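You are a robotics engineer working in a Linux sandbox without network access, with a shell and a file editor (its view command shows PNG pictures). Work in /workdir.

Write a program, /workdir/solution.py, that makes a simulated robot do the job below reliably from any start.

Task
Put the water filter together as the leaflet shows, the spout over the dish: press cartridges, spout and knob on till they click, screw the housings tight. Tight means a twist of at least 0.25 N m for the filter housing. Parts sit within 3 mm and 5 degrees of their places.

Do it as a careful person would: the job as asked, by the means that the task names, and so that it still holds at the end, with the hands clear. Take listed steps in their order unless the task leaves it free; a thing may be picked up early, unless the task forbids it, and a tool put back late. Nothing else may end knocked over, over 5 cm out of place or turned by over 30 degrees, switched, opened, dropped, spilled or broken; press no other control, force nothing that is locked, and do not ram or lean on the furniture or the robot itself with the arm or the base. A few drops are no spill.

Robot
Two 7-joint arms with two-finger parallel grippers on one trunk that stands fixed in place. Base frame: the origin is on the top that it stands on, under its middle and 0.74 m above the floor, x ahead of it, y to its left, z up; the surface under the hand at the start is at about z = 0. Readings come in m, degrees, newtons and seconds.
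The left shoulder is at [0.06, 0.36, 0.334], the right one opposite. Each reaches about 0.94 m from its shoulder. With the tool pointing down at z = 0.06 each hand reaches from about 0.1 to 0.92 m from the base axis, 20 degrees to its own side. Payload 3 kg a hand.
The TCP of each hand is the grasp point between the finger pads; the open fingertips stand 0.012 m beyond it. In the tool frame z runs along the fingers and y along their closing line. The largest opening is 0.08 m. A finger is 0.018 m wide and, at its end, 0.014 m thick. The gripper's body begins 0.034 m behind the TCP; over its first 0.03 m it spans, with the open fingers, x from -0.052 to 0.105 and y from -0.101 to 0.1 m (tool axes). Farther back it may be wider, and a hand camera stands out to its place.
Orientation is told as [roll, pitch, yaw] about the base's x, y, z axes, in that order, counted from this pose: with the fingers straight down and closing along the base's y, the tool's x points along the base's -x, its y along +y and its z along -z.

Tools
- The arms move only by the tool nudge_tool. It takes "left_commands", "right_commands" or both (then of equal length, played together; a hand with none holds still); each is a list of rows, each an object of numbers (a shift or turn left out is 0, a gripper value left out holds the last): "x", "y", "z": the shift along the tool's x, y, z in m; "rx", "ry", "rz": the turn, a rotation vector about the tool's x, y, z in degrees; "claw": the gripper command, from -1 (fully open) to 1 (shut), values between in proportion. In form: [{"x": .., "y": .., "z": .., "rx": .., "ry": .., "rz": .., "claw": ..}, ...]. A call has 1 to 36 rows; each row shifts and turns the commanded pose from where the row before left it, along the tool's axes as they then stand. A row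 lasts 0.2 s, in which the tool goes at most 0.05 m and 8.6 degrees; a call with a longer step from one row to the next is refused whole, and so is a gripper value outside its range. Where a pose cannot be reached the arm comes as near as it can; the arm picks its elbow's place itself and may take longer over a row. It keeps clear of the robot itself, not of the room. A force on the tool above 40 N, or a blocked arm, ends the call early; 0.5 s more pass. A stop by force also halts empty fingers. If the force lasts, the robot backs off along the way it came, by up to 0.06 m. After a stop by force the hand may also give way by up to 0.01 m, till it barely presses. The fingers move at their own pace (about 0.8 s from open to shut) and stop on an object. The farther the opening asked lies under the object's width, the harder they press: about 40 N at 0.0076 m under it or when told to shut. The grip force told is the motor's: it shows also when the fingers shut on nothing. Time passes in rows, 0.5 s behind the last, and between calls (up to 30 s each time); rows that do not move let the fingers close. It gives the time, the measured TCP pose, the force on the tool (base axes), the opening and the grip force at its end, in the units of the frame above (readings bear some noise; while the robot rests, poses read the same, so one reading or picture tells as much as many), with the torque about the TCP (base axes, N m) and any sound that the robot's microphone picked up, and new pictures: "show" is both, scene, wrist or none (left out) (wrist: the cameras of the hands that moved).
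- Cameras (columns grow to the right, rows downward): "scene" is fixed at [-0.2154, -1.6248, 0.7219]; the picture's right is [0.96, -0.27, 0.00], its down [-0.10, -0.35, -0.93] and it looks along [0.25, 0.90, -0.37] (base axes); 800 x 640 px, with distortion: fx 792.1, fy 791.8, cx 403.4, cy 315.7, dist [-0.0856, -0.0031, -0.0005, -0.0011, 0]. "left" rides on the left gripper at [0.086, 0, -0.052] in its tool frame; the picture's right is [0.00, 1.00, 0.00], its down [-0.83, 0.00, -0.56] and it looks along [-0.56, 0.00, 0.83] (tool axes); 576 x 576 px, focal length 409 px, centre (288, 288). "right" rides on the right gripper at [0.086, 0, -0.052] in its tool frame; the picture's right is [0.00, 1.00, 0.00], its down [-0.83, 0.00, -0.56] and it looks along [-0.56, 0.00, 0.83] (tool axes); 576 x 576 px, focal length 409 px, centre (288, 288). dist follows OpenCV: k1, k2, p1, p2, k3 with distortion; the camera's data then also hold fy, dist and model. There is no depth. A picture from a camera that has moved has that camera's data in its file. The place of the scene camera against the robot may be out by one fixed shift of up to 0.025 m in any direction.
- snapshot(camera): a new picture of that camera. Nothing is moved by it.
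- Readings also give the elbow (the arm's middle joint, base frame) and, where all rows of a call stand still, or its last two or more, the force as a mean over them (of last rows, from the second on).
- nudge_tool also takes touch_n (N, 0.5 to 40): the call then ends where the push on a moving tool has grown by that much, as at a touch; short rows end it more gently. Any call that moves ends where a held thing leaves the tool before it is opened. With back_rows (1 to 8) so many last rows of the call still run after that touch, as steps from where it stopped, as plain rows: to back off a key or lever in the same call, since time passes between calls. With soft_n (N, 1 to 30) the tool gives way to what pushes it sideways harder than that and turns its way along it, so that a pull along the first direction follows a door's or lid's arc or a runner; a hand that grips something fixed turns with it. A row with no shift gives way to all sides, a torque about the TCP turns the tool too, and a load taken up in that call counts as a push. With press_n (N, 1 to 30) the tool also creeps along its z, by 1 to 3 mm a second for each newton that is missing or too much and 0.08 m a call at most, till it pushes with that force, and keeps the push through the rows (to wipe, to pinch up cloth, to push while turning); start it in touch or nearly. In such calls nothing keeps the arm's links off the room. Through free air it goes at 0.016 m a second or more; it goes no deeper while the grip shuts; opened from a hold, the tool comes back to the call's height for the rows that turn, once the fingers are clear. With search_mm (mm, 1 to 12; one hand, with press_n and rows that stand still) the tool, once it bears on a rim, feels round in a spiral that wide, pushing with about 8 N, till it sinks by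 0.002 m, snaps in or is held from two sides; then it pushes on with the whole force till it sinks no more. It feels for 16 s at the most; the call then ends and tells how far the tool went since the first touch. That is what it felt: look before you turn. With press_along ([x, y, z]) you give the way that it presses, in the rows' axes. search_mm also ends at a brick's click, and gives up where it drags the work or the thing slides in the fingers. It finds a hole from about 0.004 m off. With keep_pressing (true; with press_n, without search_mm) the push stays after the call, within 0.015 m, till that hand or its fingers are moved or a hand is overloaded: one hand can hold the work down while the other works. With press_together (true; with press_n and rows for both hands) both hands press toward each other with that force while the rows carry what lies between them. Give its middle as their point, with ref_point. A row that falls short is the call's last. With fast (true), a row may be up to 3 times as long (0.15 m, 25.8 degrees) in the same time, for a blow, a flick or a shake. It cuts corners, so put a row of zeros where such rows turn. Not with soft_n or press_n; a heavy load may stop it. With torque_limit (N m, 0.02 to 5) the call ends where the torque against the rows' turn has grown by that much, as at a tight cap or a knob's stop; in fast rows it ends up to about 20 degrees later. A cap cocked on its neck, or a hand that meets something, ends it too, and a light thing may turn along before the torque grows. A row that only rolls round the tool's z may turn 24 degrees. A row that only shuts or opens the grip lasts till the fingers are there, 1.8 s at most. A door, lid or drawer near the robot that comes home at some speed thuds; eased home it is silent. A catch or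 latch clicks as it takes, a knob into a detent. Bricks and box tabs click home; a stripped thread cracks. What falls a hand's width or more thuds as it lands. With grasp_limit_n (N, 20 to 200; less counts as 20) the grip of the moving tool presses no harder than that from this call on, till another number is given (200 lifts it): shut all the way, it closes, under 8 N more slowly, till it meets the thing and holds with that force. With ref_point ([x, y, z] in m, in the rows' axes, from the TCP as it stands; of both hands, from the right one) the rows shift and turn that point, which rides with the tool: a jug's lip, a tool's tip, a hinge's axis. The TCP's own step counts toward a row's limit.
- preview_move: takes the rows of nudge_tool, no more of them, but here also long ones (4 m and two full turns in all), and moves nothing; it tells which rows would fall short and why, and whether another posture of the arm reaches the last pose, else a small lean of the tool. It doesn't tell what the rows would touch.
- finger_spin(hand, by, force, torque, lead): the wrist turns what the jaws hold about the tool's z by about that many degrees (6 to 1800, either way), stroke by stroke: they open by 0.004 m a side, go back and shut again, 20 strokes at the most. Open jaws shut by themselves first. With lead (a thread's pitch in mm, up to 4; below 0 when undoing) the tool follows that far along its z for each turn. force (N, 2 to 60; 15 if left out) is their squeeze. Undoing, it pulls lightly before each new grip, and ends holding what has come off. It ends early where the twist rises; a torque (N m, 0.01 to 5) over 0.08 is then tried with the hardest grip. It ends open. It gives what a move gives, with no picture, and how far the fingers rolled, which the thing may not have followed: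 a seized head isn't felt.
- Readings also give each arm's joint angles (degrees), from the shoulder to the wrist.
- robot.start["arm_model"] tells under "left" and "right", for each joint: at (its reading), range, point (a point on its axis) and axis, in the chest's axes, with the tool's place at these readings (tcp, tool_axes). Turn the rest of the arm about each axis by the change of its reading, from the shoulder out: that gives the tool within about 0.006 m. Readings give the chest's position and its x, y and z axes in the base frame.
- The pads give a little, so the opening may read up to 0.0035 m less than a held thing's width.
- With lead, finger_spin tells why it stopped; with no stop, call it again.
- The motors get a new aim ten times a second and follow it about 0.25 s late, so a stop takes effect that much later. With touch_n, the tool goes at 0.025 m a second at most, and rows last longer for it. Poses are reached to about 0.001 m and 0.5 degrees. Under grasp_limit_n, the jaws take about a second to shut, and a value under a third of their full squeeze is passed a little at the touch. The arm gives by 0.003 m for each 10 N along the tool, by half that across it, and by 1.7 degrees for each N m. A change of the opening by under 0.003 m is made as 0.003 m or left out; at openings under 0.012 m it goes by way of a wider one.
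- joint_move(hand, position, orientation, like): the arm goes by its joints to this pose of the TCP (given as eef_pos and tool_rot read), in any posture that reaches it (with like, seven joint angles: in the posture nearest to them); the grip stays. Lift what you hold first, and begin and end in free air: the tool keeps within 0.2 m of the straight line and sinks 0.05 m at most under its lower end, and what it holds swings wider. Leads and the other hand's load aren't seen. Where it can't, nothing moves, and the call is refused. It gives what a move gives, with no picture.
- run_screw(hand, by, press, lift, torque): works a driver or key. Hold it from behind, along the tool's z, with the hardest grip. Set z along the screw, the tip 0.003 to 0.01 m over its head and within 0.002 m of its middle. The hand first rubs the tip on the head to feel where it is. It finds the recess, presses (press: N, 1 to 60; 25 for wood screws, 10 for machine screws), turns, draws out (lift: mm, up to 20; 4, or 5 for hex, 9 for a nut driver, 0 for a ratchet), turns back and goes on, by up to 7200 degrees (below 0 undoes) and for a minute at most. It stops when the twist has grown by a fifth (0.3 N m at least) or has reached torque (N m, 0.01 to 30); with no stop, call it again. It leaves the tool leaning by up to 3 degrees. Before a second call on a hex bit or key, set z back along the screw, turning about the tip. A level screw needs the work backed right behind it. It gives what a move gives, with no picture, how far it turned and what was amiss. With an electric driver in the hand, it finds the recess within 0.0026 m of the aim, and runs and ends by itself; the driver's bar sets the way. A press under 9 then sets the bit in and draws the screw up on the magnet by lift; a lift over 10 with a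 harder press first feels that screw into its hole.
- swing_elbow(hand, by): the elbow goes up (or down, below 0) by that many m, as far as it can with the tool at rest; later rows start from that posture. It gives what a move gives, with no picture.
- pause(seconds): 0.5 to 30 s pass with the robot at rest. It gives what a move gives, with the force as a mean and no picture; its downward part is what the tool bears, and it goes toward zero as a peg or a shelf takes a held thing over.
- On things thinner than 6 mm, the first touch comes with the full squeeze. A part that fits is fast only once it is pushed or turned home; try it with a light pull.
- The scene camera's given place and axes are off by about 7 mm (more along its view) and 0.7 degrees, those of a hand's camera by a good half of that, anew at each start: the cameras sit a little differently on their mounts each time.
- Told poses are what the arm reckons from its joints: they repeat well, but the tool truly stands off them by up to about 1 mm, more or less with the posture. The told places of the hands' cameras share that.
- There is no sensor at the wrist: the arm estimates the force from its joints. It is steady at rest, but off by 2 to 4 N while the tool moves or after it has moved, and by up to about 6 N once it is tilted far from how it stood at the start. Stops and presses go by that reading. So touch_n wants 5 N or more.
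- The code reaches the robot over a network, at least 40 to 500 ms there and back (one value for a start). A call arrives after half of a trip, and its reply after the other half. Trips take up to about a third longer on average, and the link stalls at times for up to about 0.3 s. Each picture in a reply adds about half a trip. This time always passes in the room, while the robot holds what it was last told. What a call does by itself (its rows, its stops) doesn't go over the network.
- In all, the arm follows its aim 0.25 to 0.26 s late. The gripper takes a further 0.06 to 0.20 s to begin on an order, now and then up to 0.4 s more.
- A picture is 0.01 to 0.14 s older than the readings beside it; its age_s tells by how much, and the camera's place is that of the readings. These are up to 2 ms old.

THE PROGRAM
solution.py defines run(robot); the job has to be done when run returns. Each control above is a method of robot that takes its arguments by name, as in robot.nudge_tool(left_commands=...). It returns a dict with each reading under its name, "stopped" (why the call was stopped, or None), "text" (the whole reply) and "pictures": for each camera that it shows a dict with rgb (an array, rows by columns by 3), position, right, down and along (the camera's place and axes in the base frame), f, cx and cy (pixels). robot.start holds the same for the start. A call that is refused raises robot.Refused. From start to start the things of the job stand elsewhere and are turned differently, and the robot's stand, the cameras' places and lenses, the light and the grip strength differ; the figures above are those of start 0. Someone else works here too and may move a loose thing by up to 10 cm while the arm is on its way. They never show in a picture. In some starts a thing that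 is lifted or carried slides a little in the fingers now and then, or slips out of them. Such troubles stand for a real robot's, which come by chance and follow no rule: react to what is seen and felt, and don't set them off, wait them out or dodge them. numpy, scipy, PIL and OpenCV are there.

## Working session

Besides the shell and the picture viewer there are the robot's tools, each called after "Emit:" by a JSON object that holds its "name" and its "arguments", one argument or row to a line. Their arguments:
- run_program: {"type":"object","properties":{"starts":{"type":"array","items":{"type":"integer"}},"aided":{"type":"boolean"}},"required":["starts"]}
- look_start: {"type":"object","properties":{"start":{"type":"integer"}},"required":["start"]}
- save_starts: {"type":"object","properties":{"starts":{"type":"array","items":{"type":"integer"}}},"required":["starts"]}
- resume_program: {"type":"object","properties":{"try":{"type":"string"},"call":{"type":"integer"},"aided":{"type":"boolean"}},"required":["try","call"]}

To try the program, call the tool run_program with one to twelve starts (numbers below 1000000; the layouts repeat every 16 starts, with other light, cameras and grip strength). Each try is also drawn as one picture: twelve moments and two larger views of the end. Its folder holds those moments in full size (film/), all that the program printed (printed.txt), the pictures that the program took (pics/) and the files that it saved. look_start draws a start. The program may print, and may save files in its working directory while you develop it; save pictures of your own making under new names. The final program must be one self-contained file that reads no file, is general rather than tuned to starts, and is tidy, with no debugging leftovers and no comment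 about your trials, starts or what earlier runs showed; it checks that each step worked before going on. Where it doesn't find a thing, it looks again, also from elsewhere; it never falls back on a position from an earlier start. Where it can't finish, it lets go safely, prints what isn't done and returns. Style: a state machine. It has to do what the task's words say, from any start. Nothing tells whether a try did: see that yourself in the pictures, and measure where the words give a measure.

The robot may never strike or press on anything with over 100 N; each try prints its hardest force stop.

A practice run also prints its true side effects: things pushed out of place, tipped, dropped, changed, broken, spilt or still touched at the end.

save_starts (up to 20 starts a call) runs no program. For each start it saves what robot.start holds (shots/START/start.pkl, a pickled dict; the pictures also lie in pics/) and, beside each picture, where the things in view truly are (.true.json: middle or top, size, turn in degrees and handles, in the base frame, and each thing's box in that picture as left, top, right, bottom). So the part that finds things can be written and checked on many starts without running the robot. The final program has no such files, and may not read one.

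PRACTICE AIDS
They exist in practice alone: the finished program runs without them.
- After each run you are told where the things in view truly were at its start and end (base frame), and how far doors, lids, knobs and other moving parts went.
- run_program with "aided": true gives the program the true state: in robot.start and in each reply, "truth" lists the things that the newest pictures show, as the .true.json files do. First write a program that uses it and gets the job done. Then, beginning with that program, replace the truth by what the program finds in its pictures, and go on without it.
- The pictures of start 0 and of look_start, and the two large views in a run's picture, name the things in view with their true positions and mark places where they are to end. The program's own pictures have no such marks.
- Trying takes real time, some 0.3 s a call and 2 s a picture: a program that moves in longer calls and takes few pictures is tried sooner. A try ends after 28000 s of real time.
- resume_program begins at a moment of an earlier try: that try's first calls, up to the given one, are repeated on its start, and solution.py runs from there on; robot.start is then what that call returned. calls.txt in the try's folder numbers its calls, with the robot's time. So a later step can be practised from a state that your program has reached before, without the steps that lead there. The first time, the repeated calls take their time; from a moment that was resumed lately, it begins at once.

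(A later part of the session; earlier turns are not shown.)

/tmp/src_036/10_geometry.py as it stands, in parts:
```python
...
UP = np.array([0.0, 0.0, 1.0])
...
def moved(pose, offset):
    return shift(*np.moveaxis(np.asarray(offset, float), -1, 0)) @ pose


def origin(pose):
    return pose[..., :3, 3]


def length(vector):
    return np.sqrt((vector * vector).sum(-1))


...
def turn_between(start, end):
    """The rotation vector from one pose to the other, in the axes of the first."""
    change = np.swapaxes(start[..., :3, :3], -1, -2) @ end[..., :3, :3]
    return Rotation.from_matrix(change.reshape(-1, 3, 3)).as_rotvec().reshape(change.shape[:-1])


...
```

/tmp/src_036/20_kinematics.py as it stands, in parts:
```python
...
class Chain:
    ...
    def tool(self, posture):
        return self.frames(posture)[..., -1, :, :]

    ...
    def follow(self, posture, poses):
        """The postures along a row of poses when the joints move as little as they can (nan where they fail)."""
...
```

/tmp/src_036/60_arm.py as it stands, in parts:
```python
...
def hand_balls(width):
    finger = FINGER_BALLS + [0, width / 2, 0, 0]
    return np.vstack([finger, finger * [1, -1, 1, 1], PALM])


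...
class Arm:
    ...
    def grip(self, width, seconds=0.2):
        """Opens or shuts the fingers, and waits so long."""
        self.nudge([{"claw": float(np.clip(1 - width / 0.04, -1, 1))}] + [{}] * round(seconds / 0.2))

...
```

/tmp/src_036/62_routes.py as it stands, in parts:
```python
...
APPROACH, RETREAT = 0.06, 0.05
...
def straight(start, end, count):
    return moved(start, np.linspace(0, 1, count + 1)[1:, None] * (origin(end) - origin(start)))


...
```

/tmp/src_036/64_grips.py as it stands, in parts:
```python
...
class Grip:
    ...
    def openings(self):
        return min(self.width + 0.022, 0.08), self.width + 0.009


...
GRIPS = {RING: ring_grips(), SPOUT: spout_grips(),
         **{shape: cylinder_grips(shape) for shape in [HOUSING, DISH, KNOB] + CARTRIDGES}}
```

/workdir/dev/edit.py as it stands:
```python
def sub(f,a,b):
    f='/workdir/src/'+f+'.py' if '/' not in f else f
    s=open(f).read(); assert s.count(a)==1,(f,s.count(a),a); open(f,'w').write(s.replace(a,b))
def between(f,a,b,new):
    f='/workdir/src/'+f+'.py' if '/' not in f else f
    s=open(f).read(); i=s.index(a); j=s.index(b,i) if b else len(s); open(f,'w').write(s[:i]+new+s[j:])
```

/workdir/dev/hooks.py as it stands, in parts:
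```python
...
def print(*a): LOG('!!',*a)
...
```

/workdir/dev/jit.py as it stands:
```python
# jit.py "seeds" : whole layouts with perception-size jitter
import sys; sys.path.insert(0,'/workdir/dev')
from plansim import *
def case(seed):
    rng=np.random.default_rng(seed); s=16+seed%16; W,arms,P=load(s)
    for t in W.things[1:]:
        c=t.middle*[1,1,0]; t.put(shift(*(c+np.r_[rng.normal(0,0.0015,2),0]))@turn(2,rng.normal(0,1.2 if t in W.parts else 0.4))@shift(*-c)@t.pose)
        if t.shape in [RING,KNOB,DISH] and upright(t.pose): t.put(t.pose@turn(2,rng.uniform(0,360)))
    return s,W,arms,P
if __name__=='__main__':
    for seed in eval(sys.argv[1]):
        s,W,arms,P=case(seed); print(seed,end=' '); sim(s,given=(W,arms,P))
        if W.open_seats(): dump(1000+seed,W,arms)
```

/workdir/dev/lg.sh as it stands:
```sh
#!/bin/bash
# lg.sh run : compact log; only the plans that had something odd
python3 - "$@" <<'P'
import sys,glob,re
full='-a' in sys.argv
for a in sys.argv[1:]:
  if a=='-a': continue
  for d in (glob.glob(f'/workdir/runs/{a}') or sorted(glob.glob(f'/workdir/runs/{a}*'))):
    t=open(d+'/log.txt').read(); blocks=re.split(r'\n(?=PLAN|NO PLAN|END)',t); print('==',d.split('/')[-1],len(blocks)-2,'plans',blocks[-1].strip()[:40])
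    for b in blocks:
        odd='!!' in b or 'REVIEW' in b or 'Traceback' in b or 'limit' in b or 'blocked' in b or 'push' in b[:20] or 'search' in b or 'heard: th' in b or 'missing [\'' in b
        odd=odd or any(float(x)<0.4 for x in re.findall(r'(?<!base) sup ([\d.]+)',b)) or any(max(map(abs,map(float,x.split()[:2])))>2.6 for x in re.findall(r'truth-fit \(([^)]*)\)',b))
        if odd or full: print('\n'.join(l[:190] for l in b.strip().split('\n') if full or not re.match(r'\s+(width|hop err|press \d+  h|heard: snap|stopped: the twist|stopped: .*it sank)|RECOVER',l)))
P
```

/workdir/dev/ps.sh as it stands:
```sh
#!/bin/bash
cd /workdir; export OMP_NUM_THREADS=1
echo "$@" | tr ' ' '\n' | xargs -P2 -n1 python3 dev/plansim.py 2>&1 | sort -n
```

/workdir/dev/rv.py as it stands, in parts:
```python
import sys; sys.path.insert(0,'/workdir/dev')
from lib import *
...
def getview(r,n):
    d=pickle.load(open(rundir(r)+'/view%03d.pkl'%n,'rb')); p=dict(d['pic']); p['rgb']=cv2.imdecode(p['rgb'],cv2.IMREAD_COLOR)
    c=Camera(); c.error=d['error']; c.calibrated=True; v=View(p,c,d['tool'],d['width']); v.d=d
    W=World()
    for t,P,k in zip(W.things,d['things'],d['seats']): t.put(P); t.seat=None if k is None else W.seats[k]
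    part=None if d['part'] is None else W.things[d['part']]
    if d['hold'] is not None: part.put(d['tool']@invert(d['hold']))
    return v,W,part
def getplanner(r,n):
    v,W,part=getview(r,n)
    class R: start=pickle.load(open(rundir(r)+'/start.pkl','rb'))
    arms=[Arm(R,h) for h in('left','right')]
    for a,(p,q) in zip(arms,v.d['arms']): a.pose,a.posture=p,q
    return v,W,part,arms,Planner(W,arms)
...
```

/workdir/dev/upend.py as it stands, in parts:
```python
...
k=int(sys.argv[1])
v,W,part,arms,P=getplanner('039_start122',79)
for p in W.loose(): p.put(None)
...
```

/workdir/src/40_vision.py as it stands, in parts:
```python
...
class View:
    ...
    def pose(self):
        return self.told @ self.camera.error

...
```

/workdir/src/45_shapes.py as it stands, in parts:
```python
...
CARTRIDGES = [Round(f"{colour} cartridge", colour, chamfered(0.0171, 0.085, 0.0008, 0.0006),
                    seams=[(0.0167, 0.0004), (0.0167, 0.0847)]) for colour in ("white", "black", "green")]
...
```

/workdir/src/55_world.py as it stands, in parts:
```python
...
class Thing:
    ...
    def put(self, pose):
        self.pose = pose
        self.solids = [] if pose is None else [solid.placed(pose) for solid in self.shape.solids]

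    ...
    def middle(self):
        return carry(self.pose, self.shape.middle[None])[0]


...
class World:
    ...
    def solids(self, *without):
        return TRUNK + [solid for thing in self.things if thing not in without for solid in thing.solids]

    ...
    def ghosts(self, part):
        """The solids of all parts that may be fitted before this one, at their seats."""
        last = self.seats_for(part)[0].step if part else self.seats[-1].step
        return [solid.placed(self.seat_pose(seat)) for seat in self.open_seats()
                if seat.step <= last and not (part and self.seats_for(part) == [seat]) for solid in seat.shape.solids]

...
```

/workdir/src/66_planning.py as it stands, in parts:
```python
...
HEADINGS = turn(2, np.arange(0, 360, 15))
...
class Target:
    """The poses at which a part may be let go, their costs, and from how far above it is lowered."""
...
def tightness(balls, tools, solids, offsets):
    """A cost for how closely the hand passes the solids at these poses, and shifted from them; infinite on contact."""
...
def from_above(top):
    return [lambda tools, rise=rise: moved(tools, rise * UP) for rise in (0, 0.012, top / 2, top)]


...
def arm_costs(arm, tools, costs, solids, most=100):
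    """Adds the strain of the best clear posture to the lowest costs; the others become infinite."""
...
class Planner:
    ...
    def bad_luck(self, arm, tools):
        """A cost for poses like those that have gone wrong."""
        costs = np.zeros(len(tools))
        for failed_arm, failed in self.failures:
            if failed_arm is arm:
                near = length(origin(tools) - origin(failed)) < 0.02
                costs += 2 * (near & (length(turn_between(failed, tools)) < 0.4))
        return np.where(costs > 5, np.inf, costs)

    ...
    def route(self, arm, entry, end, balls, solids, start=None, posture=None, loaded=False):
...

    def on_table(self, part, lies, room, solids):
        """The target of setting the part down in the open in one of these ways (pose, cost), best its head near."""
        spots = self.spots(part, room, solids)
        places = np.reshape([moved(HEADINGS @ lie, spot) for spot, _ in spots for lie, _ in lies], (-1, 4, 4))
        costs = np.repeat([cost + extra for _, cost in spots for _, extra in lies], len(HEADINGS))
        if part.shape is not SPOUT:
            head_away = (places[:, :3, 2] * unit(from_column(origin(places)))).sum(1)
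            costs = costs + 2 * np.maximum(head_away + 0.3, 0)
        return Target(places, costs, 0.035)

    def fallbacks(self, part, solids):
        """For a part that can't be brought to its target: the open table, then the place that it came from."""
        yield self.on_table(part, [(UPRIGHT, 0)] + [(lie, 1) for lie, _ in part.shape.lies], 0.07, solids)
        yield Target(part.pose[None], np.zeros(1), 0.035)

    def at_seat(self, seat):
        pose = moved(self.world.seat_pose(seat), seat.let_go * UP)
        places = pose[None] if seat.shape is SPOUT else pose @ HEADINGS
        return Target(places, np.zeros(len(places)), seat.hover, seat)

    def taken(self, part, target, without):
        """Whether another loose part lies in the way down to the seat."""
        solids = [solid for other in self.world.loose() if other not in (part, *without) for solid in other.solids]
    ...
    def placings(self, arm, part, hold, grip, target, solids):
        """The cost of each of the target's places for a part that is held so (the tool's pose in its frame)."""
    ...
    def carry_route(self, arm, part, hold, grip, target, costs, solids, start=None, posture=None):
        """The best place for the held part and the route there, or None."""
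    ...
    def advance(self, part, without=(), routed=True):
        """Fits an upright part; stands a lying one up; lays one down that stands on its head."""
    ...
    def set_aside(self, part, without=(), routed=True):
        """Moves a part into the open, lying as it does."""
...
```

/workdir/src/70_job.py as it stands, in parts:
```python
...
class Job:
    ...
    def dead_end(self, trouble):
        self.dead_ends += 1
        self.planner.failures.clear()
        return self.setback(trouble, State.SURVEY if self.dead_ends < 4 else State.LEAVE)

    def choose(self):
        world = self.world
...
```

```bash
cd /workdir; python3 - <<'P'
import sys; sys.path.insert(0,'dev')
from edit import *
between('66_planning','    def on_table(self','    def fallbacks','''    def on_table(self, part, lies, room, solids):
        """The target of setting the part down in the open in one of these ways (pose, cost)."""
        spots, places, costs = self.spots(part, room, solids), [], []
        for lie, extra in lies:
            places.append(np.reshape([moved(HEADINGS @ lie, spot) for spot, _ in spots], (-1, 4, 4)))
            costs.append(np.repeat([cost + extra for _, cost in spots], len(HEADINGS)))
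            if spots and abs(lie[2, 2]) < 0.2:
                costs[-1] += self.upending(part, lie, places[-1], solids + self.world.ghosts(part))
        return Target(np.concatenate(places), np.concatenate(costs), 0.035)

    def upending(self, part, lie, places, solids):
        """A cost for how awkward it would be to stand the part up from each of these places."""
        grips = [grip for grip in GRIPS[part.shape]
                 if grip.stands and 0.15 < -grip.tool[2, 2] < 0.72 and (lie @ grip.tool)[2, 2] < -0.6]
        grips = sorted(grips, key=lambda grip: grip.cost)[:6]
        tools = np.concatenate([places @ grip.tool for grip in grips])
        costs = np.repeat([3 * max(0.45 + grip.tool[2, 2], 0) for grip in grips], len(places))
        costs = costs + tightness(hand_balls(grips[0].openings[0]), tools, solids, from_above(APPROACH))
        costs = [arm_costs(arm, tools, costs, solids, len(tools)) for arm in self.arms]
        return np.minimum(np.reshape(costs, (-1, len(places))).min(0), 6)

''')
sub('70_job','''        self.planner.failures.clear()
''','''        self.planner.failures.clear()
        for part in self.world.parts:
            part.set_aside = min(part.set_aside, 1)
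''')
P
cat > /tmp/t.py <<'P'
import sys; sys.path.insert(0,'/workdir/dev')
from rv import *
import time
for sh in GRIPS:
    for lie,_ in sh.lies:
        if abs(lie[2,2])<0.2:
            g=sorted([grip for grip in GRIPS[sh] if grip.stands and 0.15 < -grip.tool[2, 2] < 0.72 and (lie @ grip.tool)[2, 2] < -0.6],key=lambda g:g.cost)[:6]
            print(sh.name,[(round(x.tool[2,3]*1000),round(math.degrees(math.acos(-x.tool[2,2]))),round(x.cost,2)) for x in g])
for n in (67,70,79,94):
    v,W,part,arms,P=getplanner('039_start122',n)
    part=[p for p in W.parts if p.shape is CARTRIDGES[0]][0]; t=time.time()
    pl=P.set_aside(part); c=pl.target.costs; print('%.1fs'%(time.time()-t))
    g=pl.grip; sol=P.solids(part)
    place,_=P.carry_route(pl.arm,part,g.tool,g,pl.target,P.placings(pl.arm,part,g.tool,g,pl.target,sol),sol,moved(pl.tool,APPROACH*UP),pl.arm.chain.follow(pl.route.posture, straight(pl.tool, moved(pl.tool,APPROACH*UP), 3))[-1])
    part.put(place); part.set_aside=1; print(n,part.middle.round(2),place[:3,2].round(2),P.advance(part) is not None)
P
OMP_NUM_THREADS=1 python3 /tmp/t.py; grep -B2 -A3 "hop refused" runs/039_start12[18]/log.txt | grep "refused\|PLAN\|(v" | cut -c1-220
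```

```text
spout [(90, 80, 0.0), (90, 70, 0.08), (105, 80, 0.15), (105, 70, 0.23), (90, 80, 0.3), (72, 80, 0.3)]
spout [(90, 80, 0.0), (90, 70, 0.08), (105, 80, 0.15), (105, 70, 0.23), (90, 80, 0.3), (72, 80, 0.3)]
housing [(82, 48, 0.0), (82, 60, 0.1), (82, 75, 0.23), (82, 48, 0.3), (68, 75, 0.38), (82, 60, 0.4)]
dish [(10, 70, 1.17), (10, 45, 1.38), (10, 70, 1.47), (24, 45, 1.5), (10, 45, 1.68), (24, 45, 1.8)]
knob [(13, 70, 1.17), (13, 45, 1.38), (13, 70, 1.47), (22, 45, 1.5), (13, 45, 1.68), (22, 45, 1.8)]
white cartridge [(69, 48, 0.0), (69, 60, 0.1), (69, 75, 0.23), (55, 60, 0.25), (69, 48, 0.3), (55, 75, 0.38)]
black cartridge [(69, 48, 0.0), (69, 60, 0.1), (69, 75, 0.23), (55, 60, 0.25), (69, 48, 0.3), (55, 75, 0.38)]
green cartridge [(69, 48, 0.0), (69, 60, 0.1), (69, 75, 0.23), (55, 60, 0.25), (69, 48, 0.3), (55, 75, 0.38)]
0.6s
67 [0.39 0.43 0.02] [-0.87 -0.5   0.  ] False
0.5s
70 [0.51 0.55 0.02] [-0.71  0.71  0.  ] True
0.7s
79 [0.37 0.51 0.02] [ 0.26 -0.97  0.  ] True
1.1s
94 [0.35 0.51 0.02] [-0.5   0.87  0.  ] True
runs/039_start121/log.txt-PLAN 891s left housing at [ 0.231 -0.071  0.049] grip z92 tilt 0 -> seat
runs/039_start121/log.txt:   hop refused left [-29.  56. -73. -55.  15.  31. 135.] [-27.  16. -55. -89.   0.  67. 129.] [ 0.26 -0.11  0.43] [ 0.16 -0.12  0.43]
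runs/039_start121/log.txt-   (v79 in approach)
runs/039_start121/log.txt-PLAN 900s left housing at [ 0.231 -0.071  0.049] grip z92 tilt 0 -> seat
runs/039_start121/log.txt:   hop refused left [-29.  56. -73. -55.  15.  31. 135.] [-24.  16. -57. -89.  -1.  67. 115.] [ 0.26 -0.11  0.43] [ 0.16 -0.12  0.44]
runs/039_start121/log.txt-   (v80 in approach)
runs/039_start121/log.txt-PLAN 907s left housing at [ 0.231 -0.071  0.049] grip z92 tilt 0 -> seat
runs/039_start121/log.txt:   hop refused left [-29.  56. -73. -55.  15.  31. 135.] [-30.  17. -53. -89.   2.  67. 143.] [ 0.26 -0.11  0.43] [ 0.16 -0.13  0.42]
runs/039_start121/log.txt-   (v81 in approach)
runs/039_start121/log.txt-PLAN 914s left housing at [ 0.231 -0.071  0.049] grip z92 tilt 0 -> seat
runs/039_start121/log.txt:   hop refused left [-29.  56. -73. -55.  15.  31. 135.] [-22.  15. -59. -89.  -2.  67. 101.] [ 0.26 -0.11  0.43] [ 0.16 -0.12  0.45]
runs/039_start121/log.txt-   (v82 in approach)
runs/039_start121/log.txt-PLAN 920s left housing at [ 0.231 -0.071  0.049] grip z92 tilt 0 -> seat
runs/039_start121/log.txt:   hop refused left [-29.  56. -73. -55.  15.  31. 135.] [-33.  18. -50. -89.   3.  68. 157.] [ 0.26 -0.11  0.43] [ 0.16 -0.13  0.41]
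runs/039_start121/log.txt-   (v83 in approach)
runs/039_start128/log.txt-PLAN 582s right green cartridge at [0.351 0.199 0.017] grip z42 tilt 60 -> up
runs/039_start128/log.txt:   hop refused right [ 56.  15.  10. -90.  -9. 102. -52.] [ 78.  15. -13. -92. -12. 105.  -7.] [0.35 0.21 0.4 ] [0.35 0.2  0.38]
runs/039_start128/log.txt-   (v54 in approach)
runs/039_start128/log.txt-PLAN 839s right housing at [0.216 0.119 0.028] grip z82 tilt 60 -> up
runs/039_start128/log.txt:   hop refused right [  45.   -1.   28. -103.   -1.   85.   50.] [ 36.  19.  39. -80. -11.  66.   2.] [0.2  0.11 0.43] [0.28 0.12 0.43]
runs/039_start128/log.txt-   (v80 in approach)
runs/039_start128/log.txt-PLAN 850s right housing at [0.216 0.119 0.028] grip z82 tilt 60 -> up
runs/039_start128/log.txt:   hop refused right [  43.   -4.   26. -106.   -2.   86.   46.] [ 39.   3.  32. -99.  -5.  81.  -9.] [0.23 0.09 0.43] [0.24 0.1  0.43]
runs/039_start128/log.txt-   (v81 in approach)
runs/039_start128/log.txt-PLAN 857s right housing at [0.216 0.119 0.028] grip z82 tilt 60 -> up
runs/039_start128/log.txt:   hop refused right [  43.   -4.   26. -106.   -2.   86.   46.] [ 36.  19.  39. -80. -11.  66.   2.] [0.23 0.09 0.43] [0.28 0.12 0.43]
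runs/039_start128/log.txt-   (v82 in approach)
runs/039_start128/log.txt-PLAN 864s right housing at [0.216 0.119 0.028] grip z82 tilt 60 -> up
runs/039_start128/log.txt:   hop refused right [ 44.   3.  27. -99.  -4.  81.  -9.] [ 35.   9.  38. -93.  -8.  75. -64.] [0.24 0.1  0.43] [0.25 0.11 0.42]
runs/039_start128/log.txt-   (v83 in approach)
```

```bash
cd /workdir; for s in 121 128; do bash dev/lg.sh 039_start$s -a | grep "PLAN\|!!\|preview\|hop err" | cut -c1-200 | uniq > /tmp/l$s.txt; done; sed -n 1,12p /tmp/l121.txt; echo ...; grep -A5 "PLAN 920s" /tmp/l121.txt; echo; sed -n '/PLAN 582s/,/PLAN 9[5-9].s/p' /tmp/l128.txt
```

```text
PLAN 156s left seal ring at [0.501 0.154 0.004] grip z16 tilt 0 -> seat
PLAN 193s right seal ring at [0.249 0.15  0.004] grip z16 tilt 0 -> seat
NO PLAN
!! Setback: there is no way to the seal ring
PLAN 335s right spout at [ 0.514 -0.009  0.011] grip z145 tilt 93 -> lie
!! Setback: the place isn't free
   hop err 3.0
   hop err 2.0
   hop err 1.0
PLAN 435s right seal ring at [ 0.499 -0.079  0.007] grip z16 tilt 0 -> seat
PLAN 482s left white cartridge at [0.282 0.008 0.017] grip z69 tilt 48 -> up
PLAN 538s left white cartridge at [ 0.25  -0.051  0.042] grip z52 tilt 0 -> seat
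...
PLAN 920s left housing at [ 0.231 -0.071  0.049] grip z92 tilt 0 -> seat
!! Setback: it found no way there; nothing moved
PLAN 927s left housing at [ 0.231 -0.071  0.049] grip z92 tilt 0 -> seat
   hop err 1.0
PLAN 1025s left housing at [0.361 0.16  0.028] grip z96 tilt 40 -> up
PLAN 1074s right housing at [0.23  0.07  0.049] grip z92 tilt 0 -> seat

PLAN 582s right green cartridge at [0.351 0.199 0.017] grip z42 tilt 60 -> up
   hop err 2.0
!! Setback: it found no way there; nothing moved
PLAN 594s right green cartridge at [0.351 0.199 0.017] grip z69 tilt 75 -> up
   preview 1 of 24 right hand would fall short: row 14, 15, 16, 17, 18, 19, 20, 21, 22, 23, 24 (row 14: the arm would meet the other arm; short by 0.001 m and 3.0 degrees; another posture of
!! Setback: the way on is out of reach
PLAN 635s right green cartridge at [0.351 0.199 0.017] grip z42 tilt 60 -> up
PLAN 671s right green cartridge at [0.351 0.201 0.043] grip z52 tilt 0 -> seat
   preview 2 of 15 right hand would fall short: row 15 (row 15: the arm is stretched; short by 0.018 m and 0.0 degrees; no clear posture reaches the last pose from here; it does with the too
!! Setback: the way is out of reach
PLAN 704s right green cartridge at [0.351 0.201 0.043] grip z52 tilt 0 -> seat
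PLAN 737s right housing at [0.141 0.055 0.028] grip z82 tilt 48 -> up
PLAN 778s right housing at [0.19  0.04  0.049] grip z92 tilt 0 -> seat
!! Setback: stopped in row 6 (right hand): the held thing left the tool; the commanded pose is now the measured one
   hop err 1.0
   hop err 0.0
PLAN 839s right housing at [0.216 0.119 0.028] grip z82 tilt 60 -> up
   hop err 2.0
!! Setback: it found no way there; nothing moved
PLAN 850s right housing at [0.216 0.119 0.028] grip z82 tilt 60 -> up
!! Setback: it found no way there; nothing moved
PLAN 857s right housing at [0.216 0.119 0.028] grip z82 tilt 60 -> up
!! Setback: it found no way there; nothing moved
PLAN 864s right housing at [0.216 0.119 0.028] grip z82 tilt 60 -> up
   hop err 5.0
!! Setback: it found no way there; nothing moved
PLAN 873s right housing at [0.216 0.119 0.028] grip z49 tilt 75 -> up
   preview 3 of 24 right hand would fall short: row 13, 14, 15, 16, 17, 18, 19, 20, 21, 22, 23, 24 (row 13: the arm would meet the other arm; short by 0.005 m and 17.0 degrees; another postu
!! Setback: the way on is out of reach
PLAN 916s left housing at [0.216 0.119 0.028] grip z82 tilt 60 -> up
PLAN 974s right housing at [0.19  0.061 0.049] grip z92 tilt 0 -> seat
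```

```bash
cd /workdir; python3 - <<'P'
import sys; sys.path.insert(0,'dev')
from edit import *
sub('66_planning','costs[-1] += self.upending(','costs[-1] += 2 * self.upending(')
sub('66_planning','''                costs += 2 * (near & (length(turn_between(failed, tools)) < 0.4))
''','''                costs += near * np.where(length(turn_between(failed, tools)) < 0.4, 2.4, 0.6)
''')
P
OMP_NUM_THREADS=1 python3 /tmp/t.py | tail -8; bash dev/lg.sh 039_start130 -a | grep -v "seatfit survey\|seatfit look\|hop err\|RECOVER\|width" | sed -n '/spout at/,$p' | cut -c1-150 | head -90
```

```text
0.6s
67 [0.39 0.43 0.02] [-0.87 -0.5   0.  ] False
0.5s
70 [0.51 0.55 0.02] [ 0.5  -0.87  0.  ] True
0.7s
79 [0.37 0.51 0.02] [ 0.71 -0.71  0.  ] True
1.6s
94 [0.35 0.51 0.02] [-0.5   0.87  0.  ] True
PLAN 1394s right spout at [ 0.36  -0.395  0.008] grip z105 tilt 70 -> up
   v97 appro d(1.4 -1.9 -0.0) turn 1 sup 0.75 truth-fit (-1.8 1.2 0.7)
   v98 fit spout d(-2.0 0.0 -2.1) rot[1 1 1] sup 0.82 truth-fit (-1.0 0.1 -1.2)
   feel off (-0.2 0.1 7.1)
   v99 check d(-1.3 -0.6 0.0) turn 0 sup 0.71 truth-fit (-0.7 0.6 -0.2)
PLAN 1452s left spout at [ 0.272 -0.097  0.075] grip z125 tilt 0 -> seat
   v100 appro d(-1.2 -0.2 0.0) turn 0 sup 0.58 truth-fit (0.5 0.8 -0.2)
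   stopped: stopped in row 11 (left hand): the held thing left the tool; the commanded pose is now the measured one
   heard: thud
!! Setback: stopped in row 11 (left hand): the held thing left the tool; the commanded pose is now the measured one
   (v101 in carry)
   feel off (0.0 -0.3 0.0)
LOOK_AGAIN
SURVEY
SURVEYED ['white', 'black', 'green'] missing [] base (410.8 30.2 -0.0) ['(-1.2 2.5 2.4)', '(1.6 2.0 1.4)']
PLAN 1618s left spout at [ 0.353 -0.142  0.021] grip z142 tilt 87 -> lie
   v120 appro d(3.1 -2.5 -0.0) turn 0 sup 0.58 truth-fit (-2.2 4.4 -2.9)
!! Setback: the spout isn't in the fingers
   (v121 in grasp)
   feel off (0.4 0.9 0.1)
LOOK_AGAIN
PLAN 1714s left spout at [ 0.353 -0.143  0.02 ] grip z145 tilt 94 -> lie
   v126 appro d(0.8 -0.5 -0.0) turn 1 sup 0.90 truth-fit (0.2 3.3 -1.7)
!! Setback: the spout isn't in the fingers
   (v127 in grasp)
   feel off (-0.1 0.4 0.4)
LOOK_AGAIN
PLAN 1785s left spout at [ 0.353 -0.144  0.019] grip z145 tilt 93 -> lie
   v132 appro d(-0.0 0.3 -0.0) turn 0 sup 0.89 truth-fit (1.0 1.2 -0.2)
   feel off (0.6 -1.2 2.9)
!! Setback: the fingers met something
   (v133 in approach)
   feel off (-0.4 1.0 0.2)
LOOK_AGAIN
NO PLAN
!! Setback: there is no way to the spout
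   (v138 in choose)
SURVEY
SURVEYED ['white', 'black', 'green'] missing [] base (410.8 30.2 -0.0) ['(-1.2 2.5 2.4)', '(1.6 2.0 1.4)']
PLAN 1948s left spout at [ 0.354 -0.143  0.02 ] grip z144 tilt 90 -> lie
   v153 appro d(-0.4 -1.2 -0.0) turn 0 sup 0.77 truth-fit (0.2 2.4 -1.0)
!! Setback: the spout isn't in the fingers
   (v154 in grasp)
   feel off (0.1 -0.4 0.0)
LOOK_AGAIN
PLAN 2039s left spout at [ 0.357 -0.147  0.021] grip z144 tilt 97 -> lie
   v159 appro d(-5.5 -0.1 -0.0) turn 1 sup 0.56 truth-fit (6.1 2.2 -1.7)
   feel off (-1.2 0.4 3.4)
!! Setback: the fingers met something
   (v160 in approach)
   feel off (0.3 0.0 0.1)
LOOK_AGAIN
PLAN 2112s left spout at [ 0.357 -0.147  0.02 ] grip z145 tilt 93 -> lie
   v165 appro d(-0.7 0.2 0.0) turn 1 sup 0.86 truth-fit (1.3 2.0 -0.7)
   feel off (0.2 -0.4 2.6)
   v166 fit spout d(0.3 0.9 2.5) rot[ 1 -2  0] sup 0.66 truth-fit (3.7 0.8 -4.4)
   feel off (-0.1 0.6 7.1)
   v167 check d(2.2 1.4 -0.0) turn 0 sup 0.51 truth-fit (1.5 0.2 0.7)
PLAN 2192s left spout at [0.195 0.035 0.008] grip z105 tilt 70 -> up
   v168 appro d(0.9 -0.3 -0.0) turn 1 sup 0.69 truth-fit (0.7 0.5 0.7)
   v169 fit spout d(-1.6 0.4 -2.7) rot[ 1  3 -1] sup 0.91 truth-fit (-0.4 0.2 -2.7)
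   feel off (0.1 -0.2 8.6)
   v170 check d(-0.9 2.7 0.0) turn 0 sup 0.90 truth-fit (0.4 -0.8 -0.2)
PLAN 2233s left spout at [0.23  0.045 0.075] grip z125 tilt 0 -> seat
   v171 appro d(-0.1 -1.1 0.0) turn 0 sup 0.64 truth-fit (0.5 0.3 -0.2)
   v172 fit spout d(0.8 -0.0 -0.5) rot[0 0 0] sup 0.70 truth-fit (-0.7 0.9 -0.8)
   feel off (0.4 -0.3 4.2)
   press 15  h 2.0 
   heard: snap
   press 22  h 1.1 
   v173 seatfit check spout d(-0.1 -0.9 0.4) turn 0.6 s 0.65
   v173 seatfit check spout d(0.2 -0.2 0.4) turn 3.7 s 0.54
   v173 seatfit check spout d(0.6 -0.4 1.3) turn 2.6 s 0.49
   v173 seatfit check spout d(0.2 -0.2 0.2) turn 0.5 s 0.52
   v173 seatfit check spout d(0.4 -0.3 0.6) turn 0.7 s 0.41
   v173 seatfit check spout d(0.3 -0.3 0.4) turn 0.7 s 0.34
   v173 seatfit check spout d(0.4 -0.3 0.4) turn 0.9 s 0.34
   v173 seatfit check spout d(0.1 -0.2 0.0) turn 0.5 s 0.37
   v173 seatfit check spout d(0.1 -0.3 0.1) turn 3.6 s 0.39
   v173 seatfit check spout d(0.2 -0.2 0.1) turn 1.9 s 0.40
   v173 seatfit check spout d(0.3 -0.2 0.5) turn 1.0 s 0.43
   v173 seatfit check spout d(0.2 -0.2 0.6) turn 0.4 s 0.40
   v173 seatfit check spout d(-0.6 -0.3 0.2) turn 1.5 s 0.46
   v173 seatfit check spout d(0.4 1.1 1.7) turn 2.1 s 0.46
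   v173 seatfit check spout d(-0.3 -0.1 -0.3) turn 0.7 s 0.38
   v173 seatfit check spout d(0.3 -0.1 0.5) turn 0.6 s 0.40
   v173 seatfit check spout d(0.9 0.2 2.7) turn 2.9 s 0.42
   v173 seatfit check spout d(0.2 -0.1 0.1) turn 2.2 s 0.38
   v173 seatfit check spout d(0.4 -0.1 0.5) turn 1.5 s 0.38
   v173 seatfit check spout d(0.3 -0.1 0.3) turn 1.0 s 0.38
```

```bash
cd /workdir; python3 dev/rv.py 039_start130 102 104 120 121 126 127; python3 - <<'P'
import sys; sys.path.insert(0,'/workdir/dev')
from rv import *
for n in (120,121,126,127,132,154,165):
    v,W,part=getview('039_start130',n); print(n,[(x['centre'],x.get('tilt'),x.get('turn')) for x in v.d['truth'] if x['name']=='spout'],v.d['width'],origin(v.tool).round(4), part.pose[:3,:3].round(2).tolist() if part.pose is not None else '')
P
```

```text
120 [([0.354, -0.14, 0.018], 73, None)] 0.0302 [ 0.4119 -0.1758  0.0985] [[-0.04, -0.38, 0.92], [0.78, -0.59, -0.21], [0.63, 0.71, 0.32]]
121 [([0.354, -0.14, 0.018], 73, None)] 0.0 [ 0.4133 -0.1799  0.0397] [[-0.04, -0.39, 0.92], [0.78, -0.59, -0.21], [0.63, 0.71, 0.32]]
126 [([0.354, -0.14, 0.018], 73, None)] 0.017 [ 0.4158 -0.1655  0.1049] [[-0.04, -0.37, 0.93], [0.76, -0.61, -0.21], [0.65, 0.7, 0.3]]
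127 [([0.356, -0.141, 0.018], 72, None)] 0.0 [ 0.4156 -0.1687  0.0461] [[-0.02, -0.38, 0.93], [0.76, -0.61, -0.23], [0.65, 0.7, 0.3]]
132 [([0.354, -0.142, 0.019], 73, None)] 0.017 [ 0.4161 -0.1622  0.107 ] [[-0.09, -0.32, 0.94], [0.78, -0.62, -0.13], [0.62, 0.72, 0.3]]
154 [([0.357, -0.144, 0.021], 74, None)] 0.0 [ 0.4163 -0.1691  0.0449] [[-0.12, -0.32, 0.94], [0.77, -0.63, -0.12], [0.63, 0.71, 0.32]]
165 [([0.358, -0.145, 0.019], 72, None)] 0.017 [ 0.4212 -0.1628  0.106 ] [[-0.13, -0.28, 0.95], [0.77, -0.63, -0.08], [0.62, 0.72, 0.3]]
```

View /workdir/v/a.png

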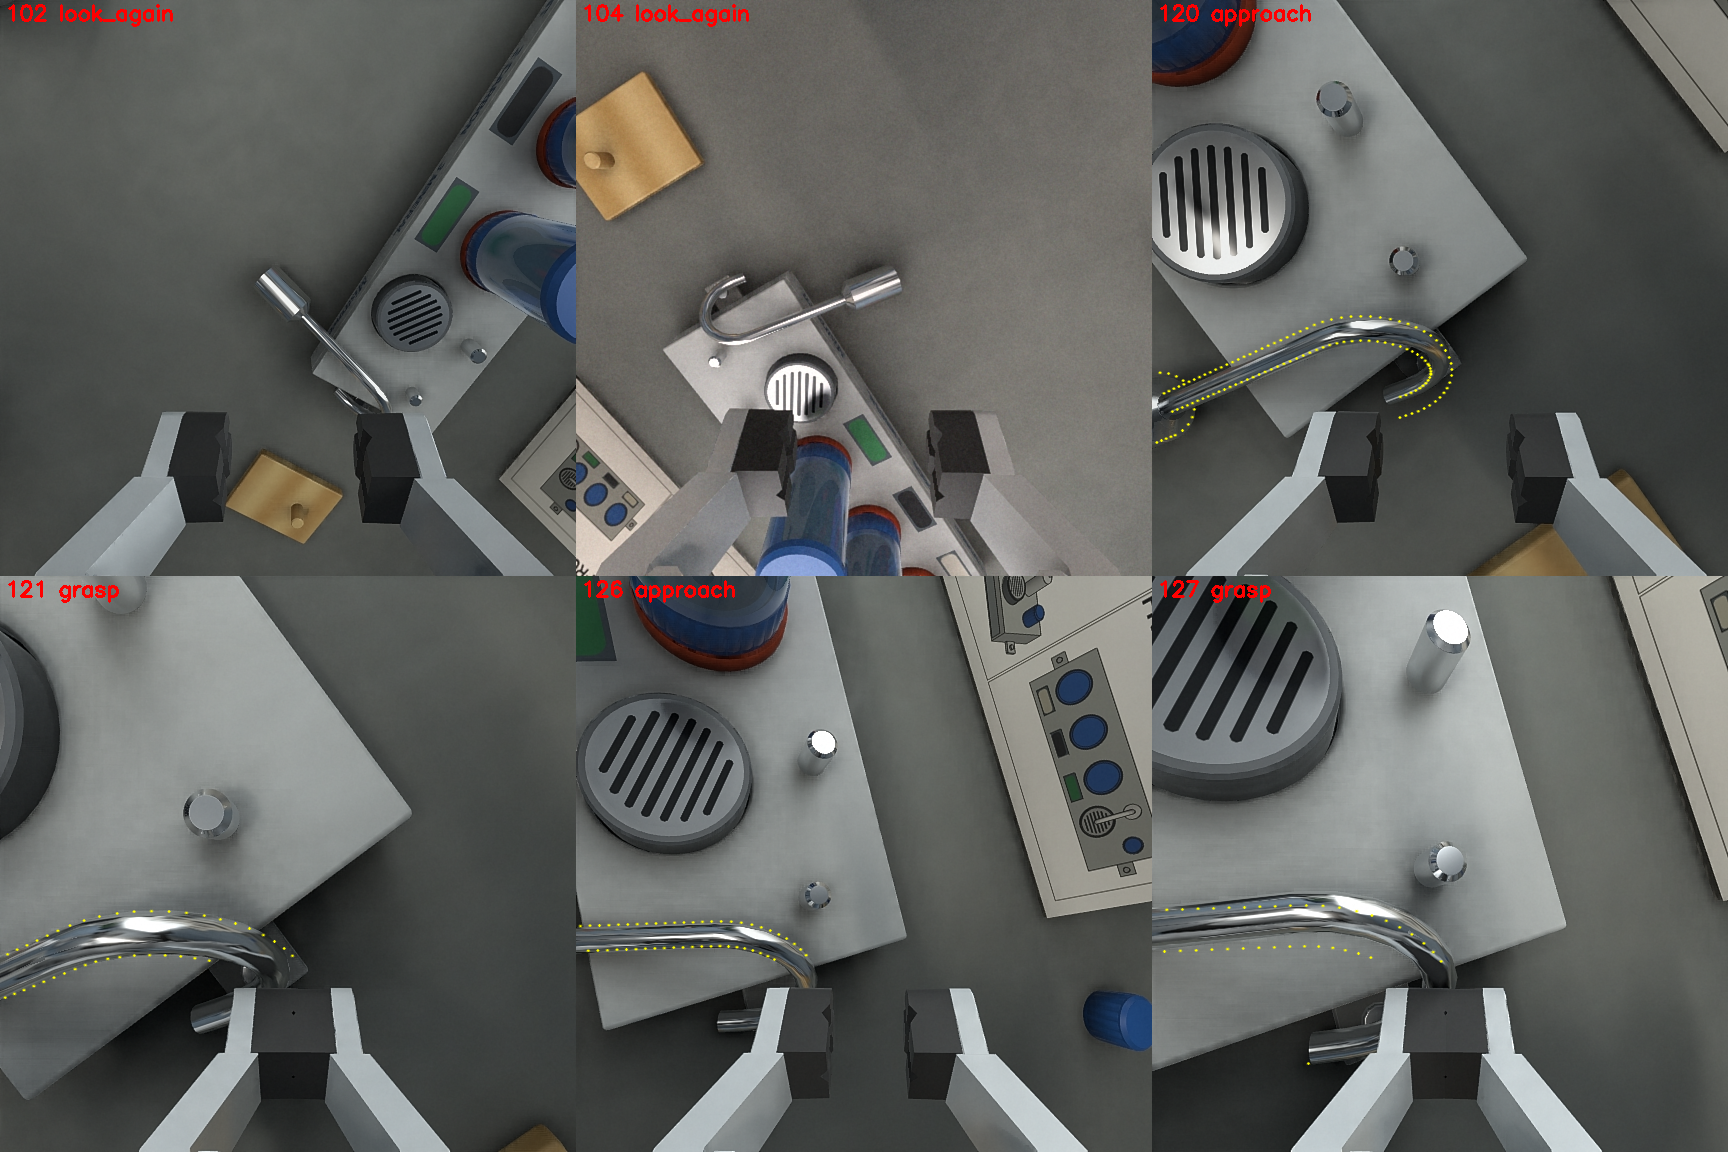

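```bash
cd /workdir; ls; wc -l src/*.py; awk 'length>120{print FILENAME": "FNR": "length}' src/*.py; cat dev/build.sh; cat dev/psall.sh; cat dev/jt.sh
```

```text
__pycache__
dev
keep
log.txt
pics
runs
shots
solution.py
src
start0
v
    12 src/00_head.py
    96 src/10_geometry.py
    89 src/20_kinematics.py
    96 src/30_solids.py
   212 src/40_vision.py
   214 src/45_shapes.py
   144 src/50_finding.py
   398 src/55_world.py
   151 src/60_arm.py
   148 src/62_routes.py
    88 src/64_grips.py
   478 src/66_planning.py
   425 src/70_job.py
  2551 total
src/50_finding.py: 66: 121
src/50_finding.py: 101: 122
#!/bin/bash
# build.sh [final | extra dev files...]
cd /workdir; python3 - "$@" <<'P'
import glob,sys
parts=[open(f).read().rstrip('\n')+'\n' for f in sorted(glob.glob('src/*.py'))]
if 'final' not in sys.argv: parts+=[open(f).read() for f in ['dev/hooks.py']+sys.argv[1:]]
open('solution.py','w').write('\n\n'.join(parts))
P
python3 -m py_compile solution.py
bash /workdir/dev/ps.sh ${@:-0 1 2 3 4 5 6 7 8 9 10 11 12 13 14 15} | awk '{printf "%s %s %s ", $1,$2,$3; for(i=4;i<NF;i++) if ($i ~ /push|STUCK|NO|sp>|~/) printf "%s ",$i; printf "%s; ", $NF}'
cd /workdir; (OMP_NUM_THREADS=1 python3 dev/jit.py "list($1)[0::2]" > /tmp/j1.txt 2>&1 & OMP_NUM_THREADS=1 python3 dev/jit.py "list($1)[1::2]" > /tmp/j2.txt 2>&1; wait)
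cat /tmp/j1.txt /tmp/j2.txt | awk '/STUCK|NO|Error/ || $4>27 {printf "%s L%s %s %s ", $1,$2,$3,$4; for(i=5;i<NF;i++) if ($i ~ /push|STUCK|NO|sp>/) printf "%s ",$i; print $NF}'; cat /tmp/j1.txt /tmp/j2.txt | wc -l
```

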